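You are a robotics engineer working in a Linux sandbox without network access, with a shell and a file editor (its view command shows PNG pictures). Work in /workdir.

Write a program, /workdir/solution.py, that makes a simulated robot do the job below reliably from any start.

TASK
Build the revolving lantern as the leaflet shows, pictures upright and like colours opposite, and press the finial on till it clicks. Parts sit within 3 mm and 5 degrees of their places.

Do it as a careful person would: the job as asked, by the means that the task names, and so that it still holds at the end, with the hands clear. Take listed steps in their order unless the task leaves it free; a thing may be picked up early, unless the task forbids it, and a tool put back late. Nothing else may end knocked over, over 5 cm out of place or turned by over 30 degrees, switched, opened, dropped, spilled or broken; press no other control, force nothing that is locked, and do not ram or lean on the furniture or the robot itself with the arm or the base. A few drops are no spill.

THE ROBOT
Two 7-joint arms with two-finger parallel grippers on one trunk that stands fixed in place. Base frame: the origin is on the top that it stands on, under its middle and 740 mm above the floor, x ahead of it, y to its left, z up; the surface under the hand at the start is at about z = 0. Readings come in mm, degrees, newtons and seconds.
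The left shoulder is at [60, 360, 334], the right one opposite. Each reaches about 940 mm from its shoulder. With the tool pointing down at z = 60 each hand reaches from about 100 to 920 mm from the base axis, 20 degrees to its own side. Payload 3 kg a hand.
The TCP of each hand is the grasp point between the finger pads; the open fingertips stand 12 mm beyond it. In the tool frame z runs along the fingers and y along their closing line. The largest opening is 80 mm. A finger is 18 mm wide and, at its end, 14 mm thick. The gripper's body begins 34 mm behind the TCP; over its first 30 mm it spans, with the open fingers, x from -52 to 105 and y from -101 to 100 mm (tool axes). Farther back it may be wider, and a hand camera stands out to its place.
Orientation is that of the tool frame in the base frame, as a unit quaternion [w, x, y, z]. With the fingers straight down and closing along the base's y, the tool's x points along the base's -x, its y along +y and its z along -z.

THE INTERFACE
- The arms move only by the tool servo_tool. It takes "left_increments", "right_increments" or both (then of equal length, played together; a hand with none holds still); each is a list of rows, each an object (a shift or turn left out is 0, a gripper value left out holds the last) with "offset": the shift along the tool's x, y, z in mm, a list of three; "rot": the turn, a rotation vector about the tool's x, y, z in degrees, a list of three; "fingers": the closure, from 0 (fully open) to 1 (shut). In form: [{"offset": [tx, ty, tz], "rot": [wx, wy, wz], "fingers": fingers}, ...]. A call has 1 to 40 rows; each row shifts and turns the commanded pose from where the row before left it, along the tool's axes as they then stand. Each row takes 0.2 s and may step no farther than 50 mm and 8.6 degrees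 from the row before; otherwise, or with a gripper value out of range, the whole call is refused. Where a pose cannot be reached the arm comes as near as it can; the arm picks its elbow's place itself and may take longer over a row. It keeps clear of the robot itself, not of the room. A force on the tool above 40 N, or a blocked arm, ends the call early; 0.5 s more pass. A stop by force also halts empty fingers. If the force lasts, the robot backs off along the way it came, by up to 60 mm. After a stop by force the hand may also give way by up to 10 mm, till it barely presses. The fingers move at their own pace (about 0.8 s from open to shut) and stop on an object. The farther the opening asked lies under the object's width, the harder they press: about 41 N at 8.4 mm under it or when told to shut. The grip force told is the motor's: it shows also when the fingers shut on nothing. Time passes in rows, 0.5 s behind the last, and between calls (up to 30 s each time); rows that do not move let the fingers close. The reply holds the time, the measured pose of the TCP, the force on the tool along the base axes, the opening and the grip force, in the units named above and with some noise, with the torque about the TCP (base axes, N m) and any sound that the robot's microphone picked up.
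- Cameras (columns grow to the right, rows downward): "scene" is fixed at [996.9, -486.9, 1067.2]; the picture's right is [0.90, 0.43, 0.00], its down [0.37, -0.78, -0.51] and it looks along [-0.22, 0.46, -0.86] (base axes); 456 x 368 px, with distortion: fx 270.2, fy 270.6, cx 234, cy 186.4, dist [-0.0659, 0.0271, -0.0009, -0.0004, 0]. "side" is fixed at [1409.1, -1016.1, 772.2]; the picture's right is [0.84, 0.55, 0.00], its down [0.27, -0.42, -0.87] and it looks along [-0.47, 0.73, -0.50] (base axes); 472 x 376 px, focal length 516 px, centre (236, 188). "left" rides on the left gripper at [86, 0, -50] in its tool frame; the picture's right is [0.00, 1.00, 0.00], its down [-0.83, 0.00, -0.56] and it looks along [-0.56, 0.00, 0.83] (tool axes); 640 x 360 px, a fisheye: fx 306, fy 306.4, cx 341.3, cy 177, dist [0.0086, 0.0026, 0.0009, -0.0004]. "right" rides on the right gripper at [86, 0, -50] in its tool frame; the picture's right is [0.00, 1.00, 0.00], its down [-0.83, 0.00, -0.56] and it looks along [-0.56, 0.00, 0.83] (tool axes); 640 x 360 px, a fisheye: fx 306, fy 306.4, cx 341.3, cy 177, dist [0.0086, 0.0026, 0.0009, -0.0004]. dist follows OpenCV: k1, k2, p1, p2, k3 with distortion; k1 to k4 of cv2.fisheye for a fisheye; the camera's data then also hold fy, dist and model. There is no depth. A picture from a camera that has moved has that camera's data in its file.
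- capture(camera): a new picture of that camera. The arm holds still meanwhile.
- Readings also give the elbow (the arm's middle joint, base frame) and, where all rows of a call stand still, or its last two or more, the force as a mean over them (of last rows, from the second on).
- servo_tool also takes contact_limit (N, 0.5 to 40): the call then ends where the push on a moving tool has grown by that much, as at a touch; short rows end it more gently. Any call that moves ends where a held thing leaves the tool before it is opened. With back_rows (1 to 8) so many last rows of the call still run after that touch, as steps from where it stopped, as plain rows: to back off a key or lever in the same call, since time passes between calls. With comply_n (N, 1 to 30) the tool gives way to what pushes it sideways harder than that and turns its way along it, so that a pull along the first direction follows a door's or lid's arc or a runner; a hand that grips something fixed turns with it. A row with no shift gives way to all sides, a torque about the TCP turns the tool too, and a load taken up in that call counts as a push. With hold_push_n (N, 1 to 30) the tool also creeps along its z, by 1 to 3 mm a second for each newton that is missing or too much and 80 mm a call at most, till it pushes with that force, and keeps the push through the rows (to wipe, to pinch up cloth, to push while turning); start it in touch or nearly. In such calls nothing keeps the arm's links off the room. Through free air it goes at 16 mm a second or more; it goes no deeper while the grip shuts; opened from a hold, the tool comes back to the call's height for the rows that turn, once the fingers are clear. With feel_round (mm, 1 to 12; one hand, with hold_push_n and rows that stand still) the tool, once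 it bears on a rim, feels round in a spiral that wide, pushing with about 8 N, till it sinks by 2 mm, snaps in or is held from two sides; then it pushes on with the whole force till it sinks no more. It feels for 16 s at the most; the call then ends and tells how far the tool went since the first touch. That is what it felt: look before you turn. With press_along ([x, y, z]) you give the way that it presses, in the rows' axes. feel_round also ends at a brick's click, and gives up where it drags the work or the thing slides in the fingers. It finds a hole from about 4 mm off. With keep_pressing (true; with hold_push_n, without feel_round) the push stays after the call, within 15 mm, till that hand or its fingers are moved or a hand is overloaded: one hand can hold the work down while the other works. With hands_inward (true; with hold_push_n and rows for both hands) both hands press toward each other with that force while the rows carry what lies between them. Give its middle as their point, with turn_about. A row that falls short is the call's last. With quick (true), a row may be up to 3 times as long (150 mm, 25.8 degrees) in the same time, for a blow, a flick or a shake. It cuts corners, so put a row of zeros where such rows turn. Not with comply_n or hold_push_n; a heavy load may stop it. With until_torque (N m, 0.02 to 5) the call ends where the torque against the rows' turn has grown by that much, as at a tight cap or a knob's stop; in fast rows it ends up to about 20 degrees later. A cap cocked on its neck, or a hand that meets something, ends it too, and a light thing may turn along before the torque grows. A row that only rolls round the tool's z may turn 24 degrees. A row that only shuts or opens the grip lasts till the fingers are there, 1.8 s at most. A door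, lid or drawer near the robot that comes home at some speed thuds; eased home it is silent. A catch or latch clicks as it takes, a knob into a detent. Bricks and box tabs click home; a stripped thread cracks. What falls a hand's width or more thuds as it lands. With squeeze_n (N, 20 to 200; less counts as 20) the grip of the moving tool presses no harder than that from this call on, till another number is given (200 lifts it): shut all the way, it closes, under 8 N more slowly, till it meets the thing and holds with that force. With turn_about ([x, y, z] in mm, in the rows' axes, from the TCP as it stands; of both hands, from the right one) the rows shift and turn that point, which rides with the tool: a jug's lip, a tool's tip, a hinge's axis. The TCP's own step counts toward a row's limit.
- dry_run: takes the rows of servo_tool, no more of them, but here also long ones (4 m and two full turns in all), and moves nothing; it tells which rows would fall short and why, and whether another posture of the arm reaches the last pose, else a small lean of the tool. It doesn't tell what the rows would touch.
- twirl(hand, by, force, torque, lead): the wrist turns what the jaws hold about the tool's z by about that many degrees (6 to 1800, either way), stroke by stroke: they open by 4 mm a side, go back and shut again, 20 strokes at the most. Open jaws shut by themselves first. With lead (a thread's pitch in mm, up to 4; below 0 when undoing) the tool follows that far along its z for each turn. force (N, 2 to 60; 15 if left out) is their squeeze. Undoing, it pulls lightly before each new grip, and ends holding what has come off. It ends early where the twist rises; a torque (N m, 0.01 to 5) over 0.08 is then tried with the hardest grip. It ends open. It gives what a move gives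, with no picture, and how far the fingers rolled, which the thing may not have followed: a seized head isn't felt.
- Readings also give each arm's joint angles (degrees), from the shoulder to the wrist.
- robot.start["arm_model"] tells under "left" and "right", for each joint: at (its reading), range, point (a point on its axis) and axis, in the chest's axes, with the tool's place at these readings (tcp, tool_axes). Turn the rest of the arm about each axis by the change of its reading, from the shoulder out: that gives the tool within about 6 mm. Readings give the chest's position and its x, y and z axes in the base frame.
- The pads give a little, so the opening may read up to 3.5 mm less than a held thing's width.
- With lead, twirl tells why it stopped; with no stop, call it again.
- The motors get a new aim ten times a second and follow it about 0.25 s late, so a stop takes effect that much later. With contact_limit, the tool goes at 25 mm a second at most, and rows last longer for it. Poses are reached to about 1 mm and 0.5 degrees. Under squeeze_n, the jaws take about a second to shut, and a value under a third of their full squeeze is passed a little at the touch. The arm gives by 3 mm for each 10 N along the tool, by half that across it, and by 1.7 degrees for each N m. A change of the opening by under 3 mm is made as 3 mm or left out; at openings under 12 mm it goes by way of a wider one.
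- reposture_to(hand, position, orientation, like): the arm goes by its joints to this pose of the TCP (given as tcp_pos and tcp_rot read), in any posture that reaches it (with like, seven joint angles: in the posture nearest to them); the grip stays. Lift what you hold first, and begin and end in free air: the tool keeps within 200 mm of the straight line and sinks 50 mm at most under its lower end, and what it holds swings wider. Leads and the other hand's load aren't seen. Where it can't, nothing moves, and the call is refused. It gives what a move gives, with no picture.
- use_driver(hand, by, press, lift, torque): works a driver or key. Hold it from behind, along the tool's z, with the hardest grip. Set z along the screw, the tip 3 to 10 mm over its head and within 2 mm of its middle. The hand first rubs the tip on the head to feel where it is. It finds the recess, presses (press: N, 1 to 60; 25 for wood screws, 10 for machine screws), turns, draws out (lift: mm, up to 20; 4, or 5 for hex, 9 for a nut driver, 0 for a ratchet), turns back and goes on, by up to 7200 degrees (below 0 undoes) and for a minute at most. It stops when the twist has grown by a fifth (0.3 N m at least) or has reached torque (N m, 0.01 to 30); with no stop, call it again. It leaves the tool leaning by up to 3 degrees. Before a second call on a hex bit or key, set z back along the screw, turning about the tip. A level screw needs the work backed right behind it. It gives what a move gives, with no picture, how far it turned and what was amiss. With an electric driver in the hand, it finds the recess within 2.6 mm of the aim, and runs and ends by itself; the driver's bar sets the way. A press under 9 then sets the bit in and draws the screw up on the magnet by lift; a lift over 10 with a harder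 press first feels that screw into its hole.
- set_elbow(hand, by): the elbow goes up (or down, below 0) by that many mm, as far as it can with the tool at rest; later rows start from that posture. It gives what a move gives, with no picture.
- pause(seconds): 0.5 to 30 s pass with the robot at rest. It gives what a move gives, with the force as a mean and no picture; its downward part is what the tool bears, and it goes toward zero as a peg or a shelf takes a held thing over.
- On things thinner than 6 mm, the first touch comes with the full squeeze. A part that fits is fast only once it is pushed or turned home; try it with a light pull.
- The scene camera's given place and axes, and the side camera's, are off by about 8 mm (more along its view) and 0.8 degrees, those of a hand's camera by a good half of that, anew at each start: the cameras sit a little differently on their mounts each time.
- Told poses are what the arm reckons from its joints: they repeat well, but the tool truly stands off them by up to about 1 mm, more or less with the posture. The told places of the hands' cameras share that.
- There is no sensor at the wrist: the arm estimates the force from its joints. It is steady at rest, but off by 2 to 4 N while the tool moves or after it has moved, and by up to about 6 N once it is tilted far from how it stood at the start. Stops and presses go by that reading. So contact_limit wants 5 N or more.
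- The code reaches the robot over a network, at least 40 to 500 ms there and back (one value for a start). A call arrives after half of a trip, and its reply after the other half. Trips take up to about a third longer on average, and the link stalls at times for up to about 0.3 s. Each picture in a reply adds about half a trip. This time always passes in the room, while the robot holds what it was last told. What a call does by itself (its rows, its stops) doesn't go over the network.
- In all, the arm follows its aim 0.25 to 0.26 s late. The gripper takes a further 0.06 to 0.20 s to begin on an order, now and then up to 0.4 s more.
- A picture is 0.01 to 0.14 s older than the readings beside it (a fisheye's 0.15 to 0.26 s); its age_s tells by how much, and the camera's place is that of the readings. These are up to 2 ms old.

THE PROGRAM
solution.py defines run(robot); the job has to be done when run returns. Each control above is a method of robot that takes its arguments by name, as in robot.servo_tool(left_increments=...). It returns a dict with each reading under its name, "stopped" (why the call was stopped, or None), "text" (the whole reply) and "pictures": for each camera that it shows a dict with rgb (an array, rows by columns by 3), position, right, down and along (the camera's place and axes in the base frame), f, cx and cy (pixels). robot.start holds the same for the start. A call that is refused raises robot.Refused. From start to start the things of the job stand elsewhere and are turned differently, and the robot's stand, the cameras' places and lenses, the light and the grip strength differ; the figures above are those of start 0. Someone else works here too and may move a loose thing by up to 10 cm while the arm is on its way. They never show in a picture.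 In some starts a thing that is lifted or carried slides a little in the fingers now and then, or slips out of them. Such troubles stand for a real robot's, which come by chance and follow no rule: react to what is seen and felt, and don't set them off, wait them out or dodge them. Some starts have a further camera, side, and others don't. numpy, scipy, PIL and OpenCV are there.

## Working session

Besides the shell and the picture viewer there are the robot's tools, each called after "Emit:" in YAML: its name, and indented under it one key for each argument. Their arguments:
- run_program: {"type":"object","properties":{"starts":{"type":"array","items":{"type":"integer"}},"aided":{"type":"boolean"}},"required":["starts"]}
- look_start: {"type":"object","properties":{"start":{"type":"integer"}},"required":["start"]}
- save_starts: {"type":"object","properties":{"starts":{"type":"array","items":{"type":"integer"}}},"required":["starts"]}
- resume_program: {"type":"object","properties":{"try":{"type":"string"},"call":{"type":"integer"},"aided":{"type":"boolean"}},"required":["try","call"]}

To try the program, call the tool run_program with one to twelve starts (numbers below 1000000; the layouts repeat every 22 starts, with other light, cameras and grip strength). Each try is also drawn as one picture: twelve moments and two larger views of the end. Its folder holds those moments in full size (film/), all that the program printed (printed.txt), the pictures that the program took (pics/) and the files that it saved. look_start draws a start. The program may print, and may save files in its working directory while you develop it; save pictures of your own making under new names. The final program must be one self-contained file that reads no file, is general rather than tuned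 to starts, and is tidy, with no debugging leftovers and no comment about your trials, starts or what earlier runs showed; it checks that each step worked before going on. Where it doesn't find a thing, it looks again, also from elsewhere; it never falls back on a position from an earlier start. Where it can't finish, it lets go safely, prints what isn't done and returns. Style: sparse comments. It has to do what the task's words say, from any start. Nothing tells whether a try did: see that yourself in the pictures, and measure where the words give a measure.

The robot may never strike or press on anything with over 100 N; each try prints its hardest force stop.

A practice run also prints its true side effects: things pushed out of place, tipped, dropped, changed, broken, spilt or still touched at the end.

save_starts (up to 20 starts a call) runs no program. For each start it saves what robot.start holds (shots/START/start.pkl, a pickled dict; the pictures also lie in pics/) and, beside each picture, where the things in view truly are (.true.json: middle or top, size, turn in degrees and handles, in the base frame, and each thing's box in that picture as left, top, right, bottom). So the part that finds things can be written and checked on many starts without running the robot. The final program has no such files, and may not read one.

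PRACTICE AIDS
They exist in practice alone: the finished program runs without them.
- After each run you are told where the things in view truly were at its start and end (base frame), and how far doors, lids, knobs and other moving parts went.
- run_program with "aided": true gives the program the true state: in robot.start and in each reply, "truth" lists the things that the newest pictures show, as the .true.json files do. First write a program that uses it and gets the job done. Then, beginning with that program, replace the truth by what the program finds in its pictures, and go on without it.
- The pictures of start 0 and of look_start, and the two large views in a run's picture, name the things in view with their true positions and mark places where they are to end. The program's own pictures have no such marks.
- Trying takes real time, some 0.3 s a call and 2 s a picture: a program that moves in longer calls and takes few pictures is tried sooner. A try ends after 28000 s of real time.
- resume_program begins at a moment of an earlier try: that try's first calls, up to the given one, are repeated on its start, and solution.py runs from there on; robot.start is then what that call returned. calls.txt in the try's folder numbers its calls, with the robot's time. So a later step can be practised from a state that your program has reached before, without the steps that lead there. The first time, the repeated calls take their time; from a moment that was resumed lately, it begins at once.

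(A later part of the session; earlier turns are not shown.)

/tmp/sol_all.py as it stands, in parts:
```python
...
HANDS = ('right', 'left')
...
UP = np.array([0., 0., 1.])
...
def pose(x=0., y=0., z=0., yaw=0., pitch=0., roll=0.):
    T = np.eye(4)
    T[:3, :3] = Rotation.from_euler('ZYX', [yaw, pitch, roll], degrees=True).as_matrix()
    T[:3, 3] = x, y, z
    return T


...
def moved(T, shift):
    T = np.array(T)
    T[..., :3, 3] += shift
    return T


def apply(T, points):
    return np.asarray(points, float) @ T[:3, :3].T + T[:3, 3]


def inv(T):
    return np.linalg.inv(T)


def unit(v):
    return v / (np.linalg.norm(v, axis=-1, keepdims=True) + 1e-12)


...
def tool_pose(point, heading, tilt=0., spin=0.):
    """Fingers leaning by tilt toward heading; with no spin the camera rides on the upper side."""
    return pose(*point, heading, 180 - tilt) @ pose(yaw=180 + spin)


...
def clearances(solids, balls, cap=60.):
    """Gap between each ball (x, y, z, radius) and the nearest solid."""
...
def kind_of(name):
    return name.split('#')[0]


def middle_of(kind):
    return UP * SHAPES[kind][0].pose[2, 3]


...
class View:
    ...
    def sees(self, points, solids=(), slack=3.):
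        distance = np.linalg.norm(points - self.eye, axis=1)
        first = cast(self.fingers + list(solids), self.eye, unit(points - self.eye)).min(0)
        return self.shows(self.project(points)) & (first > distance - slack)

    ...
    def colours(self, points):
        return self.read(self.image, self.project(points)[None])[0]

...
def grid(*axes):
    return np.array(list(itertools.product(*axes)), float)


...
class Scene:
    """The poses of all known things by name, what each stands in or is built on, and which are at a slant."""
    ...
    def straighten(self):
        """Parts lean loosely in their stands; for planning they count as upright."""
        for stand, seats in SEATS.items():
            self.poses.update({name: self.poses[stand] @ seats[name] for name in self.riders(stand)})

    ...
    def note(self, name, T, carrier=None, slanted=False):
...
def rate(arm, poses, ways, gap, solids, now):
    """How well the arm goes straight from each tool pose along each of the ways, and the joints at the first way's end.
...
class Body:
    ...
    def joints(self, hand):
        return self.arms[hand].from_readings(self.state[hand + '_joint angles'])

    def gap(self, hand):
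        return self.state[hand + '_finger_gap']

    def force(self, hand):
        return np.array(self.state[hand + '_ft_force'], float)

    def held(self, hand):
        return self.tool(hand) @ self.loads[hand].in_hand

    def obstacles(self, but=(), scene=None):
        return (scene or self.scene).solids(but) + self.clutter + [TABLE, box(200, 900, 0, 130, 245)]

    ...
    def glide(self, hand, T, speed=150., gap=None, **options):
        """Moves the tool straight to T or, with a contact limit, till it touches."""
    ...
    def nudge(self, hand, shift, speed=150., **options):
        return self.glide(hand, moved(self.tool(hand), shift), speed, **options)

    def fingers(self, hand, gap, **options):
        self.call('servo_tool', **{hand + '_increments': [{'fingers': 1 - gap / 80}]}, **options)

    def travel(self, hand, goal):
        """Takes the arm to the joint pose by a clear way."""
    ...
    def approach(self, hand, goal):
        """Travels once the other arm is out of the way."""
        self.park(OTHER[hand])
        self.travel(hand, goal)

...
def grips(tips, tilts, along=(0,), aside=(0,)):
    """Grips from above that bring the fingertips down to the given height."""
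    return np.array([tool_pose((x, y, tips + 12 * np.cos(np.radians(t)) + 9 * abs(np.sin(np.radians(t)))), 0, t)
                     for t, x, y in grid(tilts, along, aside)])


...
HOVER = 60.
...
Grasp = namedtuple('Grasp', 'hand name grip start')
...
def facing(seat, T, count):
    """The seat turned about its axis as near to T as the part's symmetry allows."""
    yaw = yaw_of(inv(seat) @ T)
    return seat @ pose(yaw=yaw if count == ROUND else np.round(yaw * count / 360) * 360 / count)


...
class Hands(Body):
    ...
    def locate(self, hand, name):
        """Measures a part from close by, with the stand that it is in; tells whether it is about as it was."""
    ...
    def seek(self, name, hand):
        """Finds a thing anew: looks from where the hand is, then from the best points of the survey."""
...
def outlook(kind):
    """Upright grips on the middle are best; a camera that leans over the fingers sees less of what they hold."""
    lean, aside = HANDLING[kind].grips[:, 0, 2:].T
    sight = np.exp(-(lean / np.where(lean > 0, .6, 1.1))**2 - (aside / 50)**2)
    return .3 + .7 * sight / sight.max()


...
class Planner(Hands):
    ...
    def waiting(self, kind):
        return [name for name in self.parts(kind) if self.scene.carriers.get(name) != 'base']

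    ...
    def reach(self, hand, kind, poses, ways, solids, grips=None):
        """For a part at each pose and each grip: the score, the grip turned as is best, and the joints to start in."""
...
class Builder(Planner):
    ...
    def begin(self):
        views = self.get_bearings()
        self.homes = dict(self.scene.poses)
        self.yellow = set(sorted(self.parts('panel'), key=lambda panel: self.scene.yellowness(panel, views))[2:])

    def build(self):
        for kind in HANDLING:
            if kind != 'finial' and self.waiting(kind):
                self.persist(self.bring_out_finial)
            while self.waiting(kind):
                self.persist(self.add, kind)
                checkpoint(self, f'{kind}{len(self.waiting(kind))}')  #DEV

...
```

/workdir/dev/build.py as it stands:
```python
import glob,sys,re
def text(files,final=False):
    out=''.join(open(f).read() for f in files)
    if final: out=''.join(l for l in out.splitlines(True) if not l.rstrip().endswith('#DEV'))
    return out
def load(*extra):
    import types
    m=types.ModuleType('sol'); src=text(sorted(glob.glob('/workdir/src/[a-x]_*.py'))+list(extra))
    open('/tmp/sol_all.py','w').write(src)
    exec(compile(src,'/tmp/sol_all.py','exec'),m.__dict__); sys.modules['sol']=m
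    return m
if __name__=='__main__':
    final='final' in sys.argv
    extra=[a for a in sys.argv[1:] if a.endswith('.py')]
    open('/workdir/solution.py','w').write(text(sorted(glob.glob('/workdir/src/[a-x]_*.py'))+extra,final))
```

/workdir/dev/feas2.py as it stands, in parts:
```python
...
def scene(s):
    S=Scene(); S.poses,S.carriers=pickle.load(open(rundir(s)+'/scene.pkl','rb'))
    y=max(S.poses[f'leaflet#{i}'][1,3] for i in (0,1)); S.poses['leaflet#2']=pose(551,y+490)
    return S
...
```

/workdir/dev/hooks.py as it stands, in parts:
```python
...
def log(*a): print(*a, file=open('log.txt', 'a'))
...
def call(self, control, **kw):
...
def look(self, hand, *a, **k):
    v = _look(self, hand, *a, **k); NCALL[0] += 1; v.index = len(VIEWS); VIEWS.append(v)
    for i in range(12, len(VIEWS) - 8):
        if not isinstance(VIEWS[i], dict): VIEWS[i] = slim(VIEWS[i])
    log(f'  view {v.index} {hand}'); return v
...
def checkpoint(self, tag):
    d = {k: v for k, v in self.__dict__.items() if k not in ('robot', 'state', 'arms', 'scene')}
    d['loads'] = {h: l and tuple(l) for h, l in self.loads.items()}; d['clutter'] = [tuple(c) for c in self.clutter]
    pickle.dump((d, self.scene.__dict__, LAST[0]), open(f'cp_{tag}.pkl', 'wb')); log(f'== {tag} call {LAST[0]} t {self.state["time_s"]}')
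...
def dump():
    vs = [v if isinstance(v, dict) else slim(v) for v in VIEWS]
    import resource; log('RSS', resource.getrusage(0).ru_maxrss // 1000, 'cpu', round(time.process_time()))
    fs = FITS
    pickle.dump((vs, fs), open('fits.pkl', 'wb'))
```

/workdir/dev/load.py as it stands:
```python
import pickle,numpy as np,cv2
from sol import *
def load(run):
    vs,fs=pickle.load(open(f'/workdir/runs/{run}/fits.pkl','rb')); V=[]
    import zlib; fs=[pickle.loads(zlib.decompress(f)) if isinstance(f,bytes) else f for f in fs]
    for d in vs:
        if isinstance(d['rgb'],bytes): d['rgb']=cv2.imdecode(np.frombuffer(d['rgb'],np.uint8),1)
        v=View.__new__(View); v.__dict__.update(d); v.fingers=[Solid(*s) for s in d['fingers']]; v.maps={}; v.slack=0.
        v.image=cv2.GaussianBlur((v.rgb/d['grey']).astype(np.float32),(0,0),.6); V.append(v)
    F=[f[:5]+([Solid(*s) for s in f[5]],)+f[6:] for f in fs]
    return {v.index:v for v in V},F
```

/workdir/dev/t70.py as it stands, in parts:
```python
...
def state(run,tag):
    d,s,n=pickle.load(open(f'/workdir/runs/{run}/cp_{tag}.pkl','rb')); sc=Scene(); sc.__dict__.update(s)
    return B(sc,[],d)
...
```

```bash
cd /workdir/dev; cat res.py; cat > x11.py <<'E'
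def lay(b, name=None):
    """dev: topples a panel on a free spot"""
    b.scene.straighten()
    name = name or b.waiting('panel')[1]
    solids = b.obstacles()[:-2]
    spots = grid(range(520, 781, 10), range(-300, 400, 10), [10], [0])
    c = clearances(solids, spots, 200); spot = spots[c.argmax()]; print('spot', spot, c.max())
    best = (0,)
    for hand in HANDS:
        pick = b.reach(hand, 'panel', [b.scene.poses[name]], [HOVER * UP], b.obstacles([name]))
        poses = np.array([pose(*spot[:2], 2, yaw) @ pose(0, 55) for yaw in range(0, 360, 30)])
        put = b.reach(hand, 'panel', poses, [HOVER * UP], b.obstacles([name]))
        s = put.scores * pick.scores * outlook('panel'); i, k = np.unravel_index(s.argmax(), s.shape)
        if s[i, k] > best[0]: best = (s[i, k], hand, Grasp(hand, name, pick.grips[0, k], pick.starts[0, k]), put.starts[i, k], poses[i])
    _, hand, grasp, start, T = best
    b.pick(grasp); b.travel(hand, start)
    H = b.held(hand); T = facing(T, H, 2); sgn = np.sign(T[:3, 1] @ (spot[:3] - T[:3, 3]))
    b.glide(hand, T @ pose(z=2, roll=-14 * sgn) @ inv(b.loads[hand].in_hand), 40)
    b.loads[hand] = None; b.fingers(hand, 30); b.nudge(hand, 70 * UP, 60)
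    b.scene.note(name, pose(*spot[:2], 2)); b.seek(name, hand)
    print('laid', b.scene.poses[name].round(2), [(t['centre'], t.get('tilt')) for t in b.state.get('truth') or [] if 'panel' in t['name']])
    return name
def run(robot):
    b = Builder(robot)
    try:
        b.begin()
        name = lay(b); checkpoint(b, 'laid')
        for squeeze in (20, 200):
            T = b.scene.poses[name]; c = apply(T, middle_of('panel'))
            best = (0,)
            for sx, sz in grid((-1, 1), (-1, 1)):
                corner = apply(T, (48 * sx, 0, 54.5 + 54.5 * sz)); out = unit(T[:3, 0] * sx + T[:3, 2] * sz)
                for spin in (0, 180):
                    tool = tool_pose(np.r_[(corner - 8 * out)[:2], 13], np.degrees(np.arctan2(out[1], out[0])), 0, spin)
                    for hand in HANDS:
                        s, q = rate(b.arms[hand], tool[None], [HOVER * UP], 56, b.obstacles([name]), b.joints(hand))
                        if s[0] > best[0]: best = (s[0], hand, tool, q[0])
            _, hand, tool, q = best
            b.fingers(hand, 56); b.approach(hand, q); b.look(hand)
            b.glide(hand, moved(tool, 8 * UP), 40); b.glide(hand, moved(tool, -4 * UP), 10, contact_limit=5)
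            print('down', b.tool(hand)[:3, 3], b.force(hand)); b.nudge(hand, .7 * UP, 10)
            b.fingers(hand, 0, squeeze_n=squeeze); print('gap', b.gap(hand)); b.look(hand); print('gap', b.gap(hand))
            b.nudge(hand, 30 * UP, 20); print('gap', b.gap(hand)); b.look(hand); b.call('pause', seconds=8); print('gap', b.gap(hand))
            b.nudge(hand, -29 * UP, 20); b.fingers(hand, 56); b.nudge(hand, 60 * UP, 60); b.locate(hand, name)
    except Exception: print(traceback.format_exc()[-600:])
    finally: dump()
E
cd ..; python dev/build.py dev/hooks.py dev/x11.py
```

```text
# usage: res.py RUN TAG xfile [call]  -> solution.py that restores the checkpoint
import sys,pickle,zlib,base64,build,glob
run,tag,x=sys.argv[1:4]
d,sc,n=pickle.load(open(f'/workdir/runs/{run}/cp_{tag}.pkl','rb'))
if len(sys.argv)>4: n=int(sys.argv[4])
blob=base64.b64encode(zlib.compress(pickle.dumps((d,sc,n)))).decode()
open('/workdir/solution.py','w').write(build.text(sorted(glob.glob('/workdir/src/[a-x]_*.py'))+['/workdir/dev/hooks.py','/workdir/dev/'+x])+f'\nBLOB = {blob!r}\n')
print('try',run,'call',n)
```

Emit:
run_program:
  starts: [2]
  aided: true

```text
start 2: the program ran to its end; ended at 216 s after 109 calls; force stops 0; side effects: none; picture: runs/064_start2/film.png
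truly, at the start (base frame, mm): lantern base middle [687.0, -79.0, 11.0], turned 96.0 degrees; lantern light middle [847.0, -47.0, 9.0], turned -130.0 degrees; spindle middle [728.0, 48.0, 47.0], turned 98.0 degrees; paper drum middle [868.0, 45.0, 36.0], turned -163.0 degrees; grooved post middle [723.0, 87.0, 73.0], turned 98.0 degrees; grooved post middle [717.0, 127.0, 73.0], turned 98.0 degrees; grooved post middle [712.0, 167.0, 73.0], turned 98.0 degrees; grooved post middle [707.0, 206.0, 73.0], turned 98.0 degrees; yellow lantern panel middle [859.0, 366.0, 63.0], turned 120.0 degrees; pink lantern panel middle [830.0, 349.0, 63.0], turned 120.0 degrees; yellow lantern panel middle [797.0, 330.0, 63.0], turned 120.0 degrees; pink lantern panel middle [765.0, 311.0, 63.0], turned 120.0 degrees; top frame middle [815.0, -462.0, 14.0], turned 92.0 degrees; lantern roof middle [794.0, -278.0, 31.0], turned 14.0 degrees; finial middle [812.0, -167.0, 9.0], turned 159.0 degrees; beater middle [405.0, -294.0, 63.0], turned -90.0 degrees
truly, at the end (base frame, mm): lantern base middle [687.0, -79.0, 11.0], turned 96.0 degrees; lantern light middle [847.0, -47.0, 9.0], turned -130.0 degrees; spindle middle [728.0, 48.0, 47.0], turned 98.0 degrees; paper drum middle [868.0, 45.0, 36.0], turned -163.0 degrees; grooved post middle [723.0, 87.0, 73.0], turned 98.0 degrees; grooved post middle [717.0, 127.0, 73.0], turned 98.0 degrees; grooved post middle [712.0, 167.0, 73.0], turned 98.0 degrees; grooved post middle [707.0, 206.0, 73.0], turned 98.0 degrees; yellow lantern panel middle [859.0, 366.0, 63.0], turned 120.0 degrees; pink lantern panel middle [518.0, -146.0, 2.0], turned -30.0 degrees; yellow lantern panel middle [797.0, 330.0, 63.0], turned 120.0 degrees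; pink lantern panel middle [765.0, 311.0, 63.0], turned 120.0 degrees; top frame middle [815.0, -462.0, 14.0], turned 92.0 degrees; lantern roof middle [794.0, -278.0, 31.0], turned 14.0 degrees; finial middle [812.0, -167.0, 9.0], turned 159.0 degrees; xylophone leaflet middle [559.0, 280.0, 133.0], turned -90.0 degrees
spot [ 520. -140.   10.    0.] 103.57564
Traceback (most recent call last):
  File "solution.py", line 2138, in run
    name = lay(b); checkpoint(b, 'laid')
  File "solution.py", line 2131, in lay
    b.scene.note(name, pose(*spot[:2], 2)); b.seek(name, hand)
                                            ~~~~~~^^^^^^^^^^^^
  File "solution.py", line 1589, in seek
    raise Lost(f'the {kind} is nowhere to be seen')
<run_path>.Lost: the panel is nowhere to be seen
```

```bash
cd /workdir/dev; grep -n "  view" ../runs/064_start2/log.txt | tail -8; tail -22 ../runs/064_start2/log.txt | cut -c1-170; python fv.py 064_start2 x1.2 v13 v14 v15 v16; cat ../src/d_view.py | sed -n 1,115p
```

```text
81:  view 12 left
118:  view 13 left
128:  view 14 right
134:  view 15 right
214:  view 16 right
295:  view 17 left
376:  view 18 right
458:  view 19 right
  fit 405 panel v[13, 14, 15, 16, 17, 18, 19] share 0.27 d[-5.47  0.32 -5.91 -9.68 -3.93 -1.84] at [619.07 -58.55  18.84] yaw 96.1 lean 89.7
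  fit 406 panel v[13, 14, 15, 16, 17, 18, 19] share 0.24 d[10.23 -6.47 -5.81  4.62  1.65 -2.02] at [ 670.27 -119.51   19.74] yaw -174.3 lean 91.9
  fit 407 panel v[13, 14, 15, 16, 17, 18, 19] share 0.23 d[  5.16 -10.7  -11.05  -1.71   4.91  -8.55] at [ 669.98 -115.81   18.31] yaw -173.5 lean 96.2
  fit 408 panel v[13, 14, 15, 16, 17, 18, 19] share 0.06 d[ 3.42  1.83  4.38  6.64 -1.    1.66] at [ 744.82 -100.74   28.38] yaw -113.9 lean 88.0
  fit 409 panel v[13, 14, 15, 16, 17, 18, 19] share 0.09 d[-4.17  7.36  2.21 11.29 -5.06 -1.03] at [621.67 -92.02  21.59] yaw 94.3 lean 83.4
  fit 410 panel v[13, 14, 15, 16, 17, 18, 19] share 0.08 d[  3.92  -0.     0.98 -13.17   3.27   4.49] at [ 657.08 -128.21   22.33] yaw 157.1 lean 86.5
  fit 411 panel v[13, 14, 15, 16, 17, 18, 19] share 0.07 d[ 1.16 -0.02 -0.   -0.28  0.   -0.03] at [ 521.16 -140.02    2.  ] yaw -0.0 lean 0.3
  fit 412 panel v[13, 14, 15, 16, 17, 18, 19] share 0.08 d[ 1.38  0.08 -0.   -1.22  0.    0.08] at [ 521.38 -139.92    2.  ] yaw 0.1 lean 3.7
  fit 413 panel v[13, 14, 15, 16, 17, 18, 19] share 0.08 d[ 1.08 -0.12 -0.    0.91  0.   -0.05] at [ 521.08 -140.12    1.99] yaw -0.1 lean 3.4
  fit 414 panel v[13, 14, 15, 16, 17, 18, 19] share 0.09 d[ 1.55  0.18 -0.   -1.41  0.    0.12] at [ 521.55 -139.82    1.98] yaw 0.1 lean 6.4
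  fit 415 panel v[13, 14, 15, 16, 17, 18, 19] share 0.08 d[ 1.3   0.03 -0.   -1.5   0.    0.  ] at [ 521.3  -139.97    2.  ] yaw 0.0 lean 3.5
  fit 416 panel v[13, 14, 15, 16, 17, 18, 19] share 0.07 d[ 0.38 -0.02 -0.    1.26  0.   -0.02] at [ 520.38 -144.02    2.  ] yaw -0.0 lean 1.3
  fit 417 panel v[13, 14, 15, 16, 17, 18, 19] share 0.07 d[-0.08 -0.11 -0.    0.8   0.   -0.02] at [ 519.92 -144.11    2.  ] yaw -0.0 lean 1.7
  fit 418 panel v[13, 14, 15, 16, 17, 18, 19] share 0.07 d[ 0.12  0.15  0.   -1.11  0.    0.05] at [ 520.12 -143.85    2.01] yaw 0.0 lean 1.4
  fit 419 panel v[13, 14, 15, 16, 17, 18, 19] share 0.09 d[ 0.22  0.32  0.   -2.48  0.    0.16] at [ 520.22 -143.69    1.97] yaw 0.2 lean 7.5
  fit 420 panel v[13, 14, 15, 16, 17, 18, 19] share 0.08 d[ 0.38 -0.09 -0.    1.12  0.   -0.08] at [ 520.38 -144.09    1.99] yaw -0.1 lean 6.1
  fit 421 panel v[13, 14, 15, 16, 17, 18, 19] share 0.06 d[ 1.82  0.21 -0.   -1.29  0.    0.04] at [ 521.82 -135.79    2.  ] yaw 0.0 lean 1.3
  fit 422 panel v[13, 14, 15, 16, 17, 18, 19] share 0.07 d[ 2.29  0.19 -0.   -1.59  0.    0.07] at [ 522.29 -135.81    1.99] yaw 0.1 lean 4.1
  fit 423 panel v[13, 14, 15, 16, 17, 18, 19] share 0.06 d[ 1.87 -0.09 -0.    0.86  0.   -0.03] at [ 521.87 -136.09    2.  ] yaw -0.0 lean 3.4
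  fit 424 panel v[13, 14, 15, 16, 17, 18, 19] share 0.09 d[ 2.72  0.06 -0.   -0.88  0.    0.01] at [ 522.72 -135.94    1.99] yaw 0.0 lean 5.9
  fit 425 panel v[13, 14, 15, 16, 17, 18, 19] share 0.06 d[ 1.92 -0.11 -0.    0.59  0.   -0.06] at [ 521.92 -136.11    1.99] yaw -0.1 lean 5.6
RSS 265 cpu 96


# ---------------------------------------------------------------- pictures

def ramp(x, start, end):
    return np.clip((x - start) / (end - start), 0, 1)


def likeness(paint, rgb):
    """How well colours, given relative to the table's grey, match a paint (0 to 1)."""
    r, g, b = np.moveaxis(np.maximum(rgb, .05), -1, 0)
    warm, blue, bright = np.log(r / g), np.log(b / g), np.maximum(r, g)
    if paint in ('red', 'lacquer'):
        return ramp(warm, .4, .75) * ramp(blue, -.35, -.2) * ramp(bright, .3, .45)
    if paint == 'maroon':
        return ramp(warm, .14, .32) * ramp(blue, -.25, -.14)
    if paint == 'slit':
        return ramp(warm, .36, .18)
    if paint == 'green':
        return ramp(warm, -.15, -.35)
    if paint in ('wood', 'gold', 'fan'):
        return ramp(blue, -.1, -.22) * ramp(warm, 0, .08) * ramp(warm, .8, .55)
    if paint == 'cream':
        return ramp(bright, 1.15, 1.4) * ramp(blue, -.02, -.06) * ramp(warm, .2, .1)
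    if paint == 'ivory':
        return ramp(blue, -.04, -.09) * ramp(warm, .18, .11) * ramp(bright, .5, .7)
    if paint == 'colour':
        return ramp(np.hypot(warm, blue), .2, .3)
    if paint == 'white':
        return ramp(np.minimum(g, b), .85, 1.3)
    if paint == 'dark':
        return ramp(bright, .95, .65)
    if paint == 'black':
        return ramp(bright, .6, .35)
    if paint == 'print':
        return np.maximum(ramp(warm, .25, .4), ramp(blue, -.5, -.65))
    return ramp(np.hypot(warm, blue), .2, .1) * ramp(bright, .5, .7)


CAMERA = pose(86, 0, -50, pitch=-34)


def finger_boxes(gap):
    return [s for y in (-1, 1) for s in (box(9.5, 8, -8, 13, 0, y * (gap / 2 + 7.5)),
                                         box(11, 14, -36, -8, 0, y * (gap / 2 + 15)))]


class View:
    """A picture from a hand's fisheye camera."""

    def __init__(self, picture, hand, tool, gap):
        self.hand, self.tool, self.rgb = hand, tool, picture['rgb']
        self.told = np.eye(4)
        self.told[:3, :3] = Rotation.from_matrix(
            np.array([picture['right'], picture['down'], picture['along']], float).T).as_matrix()
        # The place told with the picture wanders against that of the tool, so it is not used.
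        self.told[:3, 3] = (tool @ CAMERA)[:3, 3]
        self.pose, self.slack = self.told, 0.
        self.focal = np.array([picture['f'], picture.get('fy', picture['f'])])
        self.centre = np.array([picture['cx'], picture['cy']])
        self.lens = np.r_[picture['dist'][3::-1], 1]
        self.size = np.array(self.rgb.shape[1::-1])
        self.fingers = placed(tool, finger_boxes(gap))
        self.image = None

    @property
    def eye(self):
        return self.pose[:3, 3]

    def project(self, points):
        X = (points - self.eye) @ self.pose[:3, :3]
        r = np.hypot(X[..., 0], X[..., 1]) + 1e-9
        angle = np.minimum(np.arctan2(r, X[..., 2]), 1.5)
        return X[..., :2] * (angle * np.polyval(self.lens, angle**2) / r)[..., None] * self.focal + self.centre

    def local_rays(self, pixels):
        x = (pixels - self.centre) / self.focal
        angle = radius = np.linalg.norm(x, axis=-1) + 1e-9
        for _ in range(4):
            angle = radius / np.polyval(self.lens, angle**2)
        return np.concatenate([x * (np.sin(angle) / radius)[..., None], np.cos(angle)[..., None]], -1)

    def rays(self, pixels):
        return self.local_rays(pixels) @ self.pose[:3, :3].T

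    def shows(self, pixels, margin=3):
        inside = ((pixels > margin) & (pixels < self.size - 1 - margin)).all(-1)
        return inside & (np.linalg.norm((pixels - self.centre) / self.focal, axis=-1) < 1.04)

    def sees(self, points, solids=(), slack=3.):
        distance = np.linalg.norm(points - self.eye, axis=1)
        first = cast(self.fingers + list(solids), self.eye, unit(points - self.eye)).min(0)
        return self.shows(self.project(points)) & (first > distance - slack)

    def read(self, image, pixels):
        pixels = pixels.astype(np.float32)
        return cv2.remap(image, pixels[..., 0], pixels[..., 1], cv2.INTER_LINEAR, borderMode=cv2.BORDER_REPLICATE)

    def colours(self, points):
        return self.read(self.image, self.project(points)[None])[0]

    def balance(self, grey):
        """Scales the colours by the table's grey, or by the one given if too little of the table shows."""
        table = grid(np.arange(660, 930, 10), np.arange(-550, 450, 10), [0])
        pixels = self.project(table)
        seen = self.read(self.rgb, pixels[None])[0][self.sees(table)].astype(float)
        seen = seen[np.ptp(seen, axis=1) < .2 * seen.max(1)]
        if len(seen) > 150:
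            grey = np.median(seen, 0)
        self.image = cv2.GaussianBlur((self.rgb / grey).astype(np.float32), (0, 0), .6)
        return grey


def grid(*axes):
    return np.array(list(itertools.product(*axes)), float)
```

View /workdir/view/v.png

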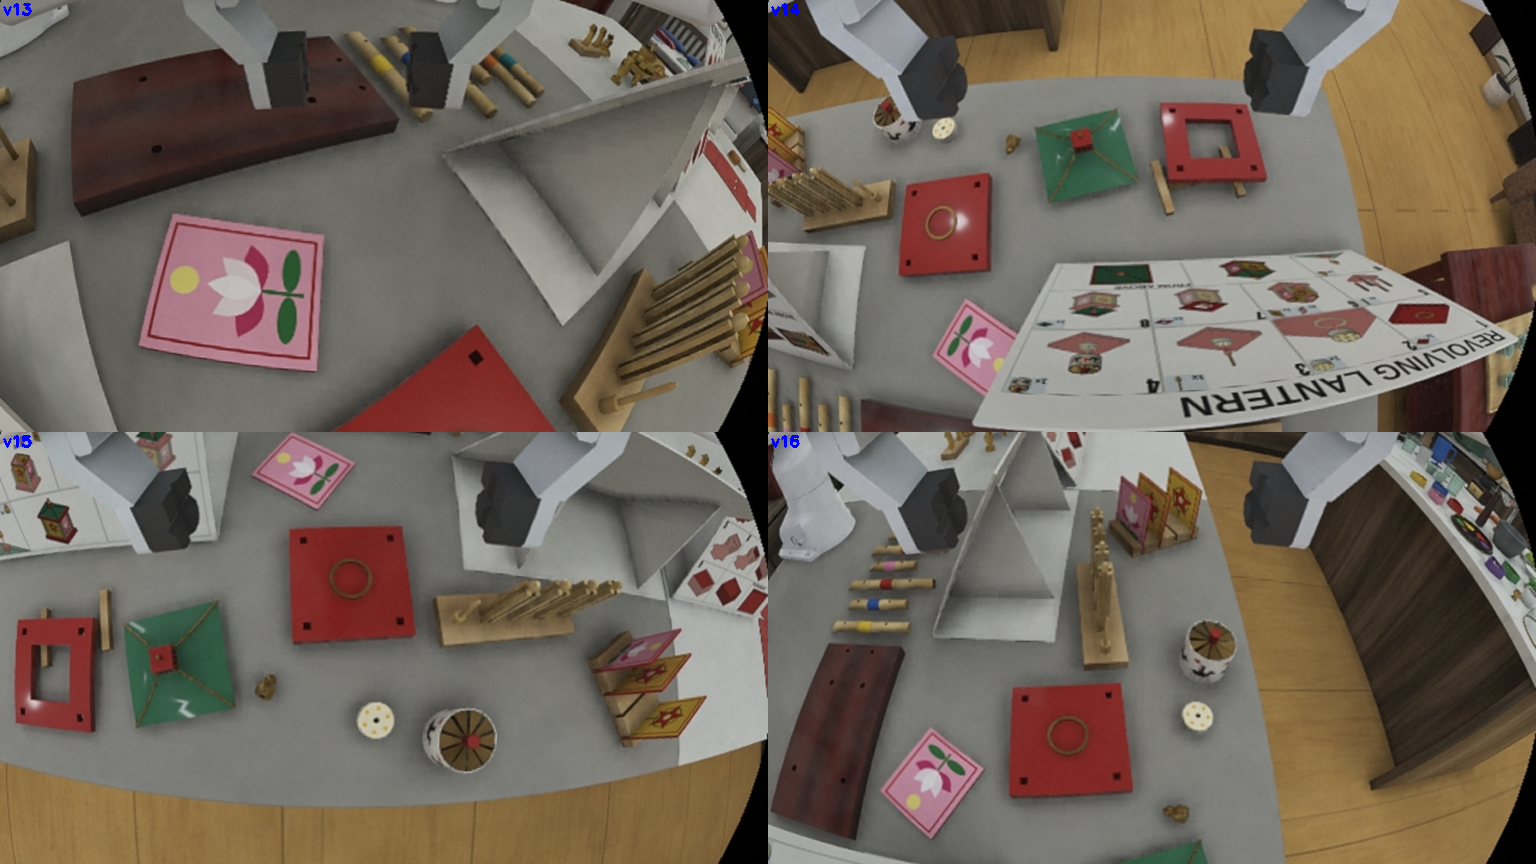

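```bash
cd /workdir/dev; cat ../src/f_fit.py | sed -n 1,148p; cat > t71.py <<'E'
import build,sys
build.load('/workdir/dev/hooks.py')
from load import *
import glob
from meas import sheet
# colours of seated / standing panels and of wood in many runs
out={'y':[], 'p':[], 'w':[], 'r':[]}
for r in sorted(glob.glob('/workdir/runs/06[23]_*')):
    V,F=load(r.split('/')[-1]); d,sc,n=pickle.load(open(r+'/cp_survey.pkl','rb')); s=Scene(); s.__dict__.update(sc); S=s.solids()
    for i in range(12):
        v=V[i]
        for name in s.poses:
            if kind_of(name)=='panel': P=apply(s.poses[name],grid((-34,34),(-2.2,2.2),range(70,96,5))); k='y' if name in d['yellow'] else 'p'
            elif name=='post stand': P=apply(s.poses[name],grid(range(-90,91,20),(-22,22),[18.2])); k='w'
            elif name=='base': P=apply(s.poses[name],grid((-40,0,40),(-40,40),[18.2])); k='r'
            else: continue
            ok=v.sees(P,S,1)&(np.abs(unit(P-v.eye)@s.poses[name][:3,1 if k in 'yp' else 2])>.3)
            if ok.sum()>3:
                c=np.maximum(np.median(v.colours(P)[ok],0),.05); out[k].append([np.log(c[0]/c[1]),np.log(c[2]/c[1]),c[:2].max()])
for k,a in out.items(): print(k,len(a)); print(np.percentile(a,[1,10,50,90,99],axis=0).T.round(2))
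E
python t71.py
```

```text
# ---------------------------------------------------------------- fitting outlines

GLOSSY = ('lacquer', 'maroon', 'slit')


def edges(solid, eye, step):
    """Points and directions along the lines that can form a solid's outline from the eye."""
    half, e, lines = solid.half, apply(inv(solid.pose), eye), []

    def line(middle, axis):
        n = int(np.sqrt(24 * half[axis] / step))
        t = (np.arange(n)[:, None] + .5) / max(n, 1) * 2 - 1
        lines.append((middle + t * half * np.eye(3)[axis], np.tile(np.eye(3)[axis], (n, 1))))

    def ring(middle, u, v, r):
        n = int(np.clip(12 * np.sqrt(r / step), 12, 90))
        c, s = circle(1, n).T[:, :, None]
        lines.append((middle + r * (c * u + s * v), c * v - s * u))

    if solid.paint == 'line':
        line(np.zeros(3), half.argmax())
    elif solid.form == 'box':
        for axis, a, b in itertools.product(range(3), (-1, 1), (-1, 1)):
            corner = np.insert([a, b], axis, 0) * half
            if (corner * (e - corner) > 0).sum() in (1, 1 + (solid.paint in GLOSSY)):
                line(corner, axis)
    elif solid.form == 'rod':
        for z in (-half[2], half[2]):
            ring(z * UP, *np.eye(3)[:2], half[0])
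        spread = np.arccos(min(1, half[0] / np.hypot(*e[:2])))
        for a in np.arctan2(e[1], e[0]) + np.array([-spread, spread]):
            line(half * [np.cos(a), np.sin(a), 0], 2)
    else:
        u, k = unit(np.cross(e, [.3, .5, .8])), half[0]**2 / (e @ e)
        ring(k * e, u, np.cross(unit(e), u), half[0] * np.sqrt(1 - k))
    points, directions = (np.vstack(x) for x in zip(*lines or [(np.zeros((0, 3)),) * 2]))
    return apply(solid.pose, points), directions @ solid.pose[:3, :3].T


def paints_hit(solids, eye, rays):
    """Distances to the solids, and the paint that each ray meets; glossy ones do not show at a grazing angle."""
    hits = cast(solids, eye, rays)
    first = np.where(np.isfinite(hits.min(0)), hits.argmin(0), -1)
    seen = np.array([s.paint or '' for s in solids] + [''])[first]
    for i in set(first[np.isin(seen, GLOSSY)]):
        s, at = solids[i], np.flatnonzero(first == i)
        face = (np.abs(apply(inv(s.pose), eye + rays[at] * hits[i, at, None])) - s.half).argmax(1)
        seen[at[(np.abs(dot(rays[at], s.pose[:3, :3].T[face])) < .36) & (s.form == 'box')]] = ''
    return hits, seen


def visible_outline(view, own, others):
    """Where a part's paints should end in a view: points, pixels, outward normals and paints."""
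    step = max(1., np.linalg.norm(own[0].pose[:3, 3] - view.eye) / 100)
    unclear = (None, 'vague') if step < 1.3 else (None, 'vague', 'slit')
    pieces = [edges(s, view.eye, step) + (s.paint,) for s in own if s.paint not in unclear]
    points, directions = (np.vstack([p[i] for p in pieces]) for i in (0, 1))
    paints = np.concatenate([[p[2]] * len(p[0]) for p in pieces])
    pixels = view.project(points)
    normals = unit(view.project(points + .1 * directions) - pixels) @ [[0, 1], [-1, 0]]
    keep = view.shows(pixels, 6)
    points, pixels, normals, paints = points[keep], pixels[keep], normals[keep], paints[keep]
    distance, sides = np.linalg.norm(points - view.eye, axis=1), []
    for side in (-1, 1):
        rays = view.rays(pixels + side * 1.2 * normals)
        hits, seen = paints_hit(own + view.fingers + others, view.eye, rays)
        sides.append((seen, hits.min(0) - distance, hits[len(own):].min(0) - distance))
    seen, depths, other_depths = np.array([s[0] for s in sides]), *np.array([s[1:] for s in sides]).swapaxes(0, 1)
    in_a, in_b = seen == paints
    inner, outer = np.where(in_a, depths, depths[::-1])
    keep = (in_a != in_b) & (np.abs(inner) < 12) & (outer > -6) & (seen != 'vague').all(0)
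    keep |= (paints == 'line') & (np.abs(depths) < 3).all(0) & (np.abs(np.minimum(depths, 9).sum(0)) < 1)
    keep &= other_depths.min(0) > -4
    return points[keep], pixels[keep], (normals * np.where(in_a, 1, -1)[:, None])[keep], paints[keep]


def trace(view, pixels, normals, paints, reach):
    """How far outward from the pixels each paint ends, or a dark line runs, in the picture, and how surely."""
    steps = np.arange(-reach - 2, reach + 2.1, .5)
    lines = pixels[:, None] + steps[:, None] * normals[:, None]
    sideways = normals[:, None] @ [[0, 1], [-1, 0]]
    colours = np.mean([view.read(view.image, lines + k * sideways) for k in (-1, 0, 1)], 0)
    steep = np.linalg.norm(colours[:, 2:] - colours[:, :-2], axis=2)[:, 2:-2]
    green = colours[paints == 'line', :, 1]
    steep[paints == 'line'] = np.maximum(np.minimum(green[:, :-6], green[:, 6:]) - green[:, 3:-3], 0)
    before, peak, after = steep[:, :-2], steep[:, 1:-1], steep[:, 2:]
    gate = np.ones_like(peak)
    for paint in set(paints) - {'line'}:
        like = likeness(paint, colours[paints == paint])
        gate[paints == paint] = like[:, :-8] * (1 - (0 if paint == 'paper' else .9) * like[:, 8:])
    sure = gate * ramp(peak, .01, .08) * ((peak >= before) & (peak > after))
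    best = (sure * np.sqrt(peak) * np.exp(-.7 * (steps[4:-4] / reach)**2)).argmax(1)
    at = np.arange(len(pixels)), best
    between = (before[at] - after[at]) / np.minimum(before[at] - 2 * peak[at] + after[at], -1e-6) / 4
    return steps[4:-4][best] + np.clip(between, -.25, .25), sure[at]


def leverage(T, points, gradients):
    """Change of the residuals with a small twist of the frame T."""
    g = gradients @ T[:3, :3]
    return np.hstack([g, np.radians(np.cross(apply(inv(T), points), g))])


def outline_terms(view, own, others, reach):
    points, pixels, normals, paints = visible_outline(view, own, others)
    if not len(points):
        return points, points, *np.zeros((3, 0))
    gradients = np.stack([dot(view.project(points + .1 * e) - pixels, normals) * 10 for e in np.eye(3)], 1)
    # From close by, the shapes are less exact than the pixels.
    grain = np.maximum(1, .4 * np.linalg.norm(gradients, axis=1))
    offsets, sure = trace(view, pixels, normals, paints, round(reach * np.median(grain)))
    return points, gradients / grain[:, None], offsets / grain, sure, paints != 'line'


def robust_solve(J, offsets, sure, prior, stiffness, reach):
    """The step that explains the offsets best; outliers count less and less."""
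    x = np.zeros(J.shape[1])
    for scale in np.geomspace(reach, max(.5, reach / 5), 8):
        w = sure / (1 + ((offsets - J @ x) / scale)**2)**2
        x = np.linalg.solve(J.T * w @ J + np.diag(stiffness), J.T * w @ offsets - stiffness * prior)
    return x


def fit(views, shape, T, spread, others, pivot=None, reaches=(8, 4, 2)):
    """The pose of a part that matches its outline in the views, and the share of it that is found there.

    spread tells how far the part may be off T, as shifts and turns in the frame pivot."""
    pivot = T if pivot is None else pivot
    # Beside the pose, each view has a shift of its own, and a width by which the paints spill over their edges.
    stiffness = np.maximum(np.r_[spread, np.ravel([[v.slack] * 3 + [.4] for v in views])], 1e-3)**-2
    total = np.zeros(len(stiffness))
    for reach in reaches:
        frame, own = pivot @ twist(total[:6]), total[6:].reshape(-1, 4)
        terms = [outline_terms(v, placed(moved(frame @ inv(pivot) @ T, shift), shape), others, reach)
                 for v, shift in zip(views, own[:, :3])]
        points, gradients, offsets, sure, spills = (np.concatenate(x) for x in zip(*terms))
        if len(points) < 6:
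            return T, 0.
        counts = [len(t[0]) for t in terms]
        weights = np.minimum(1, 80 / np.repeat(counts, counts))
        J = np.c_[leverage(frame, points, gradients), block_diag(*[np.c_[t[1], t[4]] for t in terms])]
        offsets = offsets - spills * np.repeat(own[:, 3], counts)
        step = robust_solve(J, offsets, sure * weights, total, stiffness, reach)
        total += step
    share = weights @ (np.minimum(1, 2 * sure) * (np.abs(offsets - J @ step) < 1)) / max(weights.sum(), 20)
    return pivot @ twist(total[:6]) @ inv(pivot) @ T, float(share)
y 73
[[ 0.2   0.25  0.33  0.39  0.43]
 [-0.82 -0.78 -0.69 -0.63 -0.56]
 [ 0.74  0.81  0.91  1.    1.12]]
p 83
[[ 0.39  0.41  0.45  0.51  0.53]
 [-0.08 -0.06  0.11  0.16  0.17]
 [ 0.74  0.83  0.94  1.03  1.08]]
w 171
[[ 0.15  0.16  0.17  0.19  0.2 ]
 [-0.33 -0.31 -0.29 -0.27 -0.26]
 [ 0.9   0.96  1.06  1.12  1.17]]
r 155
[[ 0.92  0.98  1.08  1.19  1.23]
 [-0.09 -0.05 -0.01  0.02  0.04]
 [ 0.98  1.01  1.06  1.09  1.12]]
```

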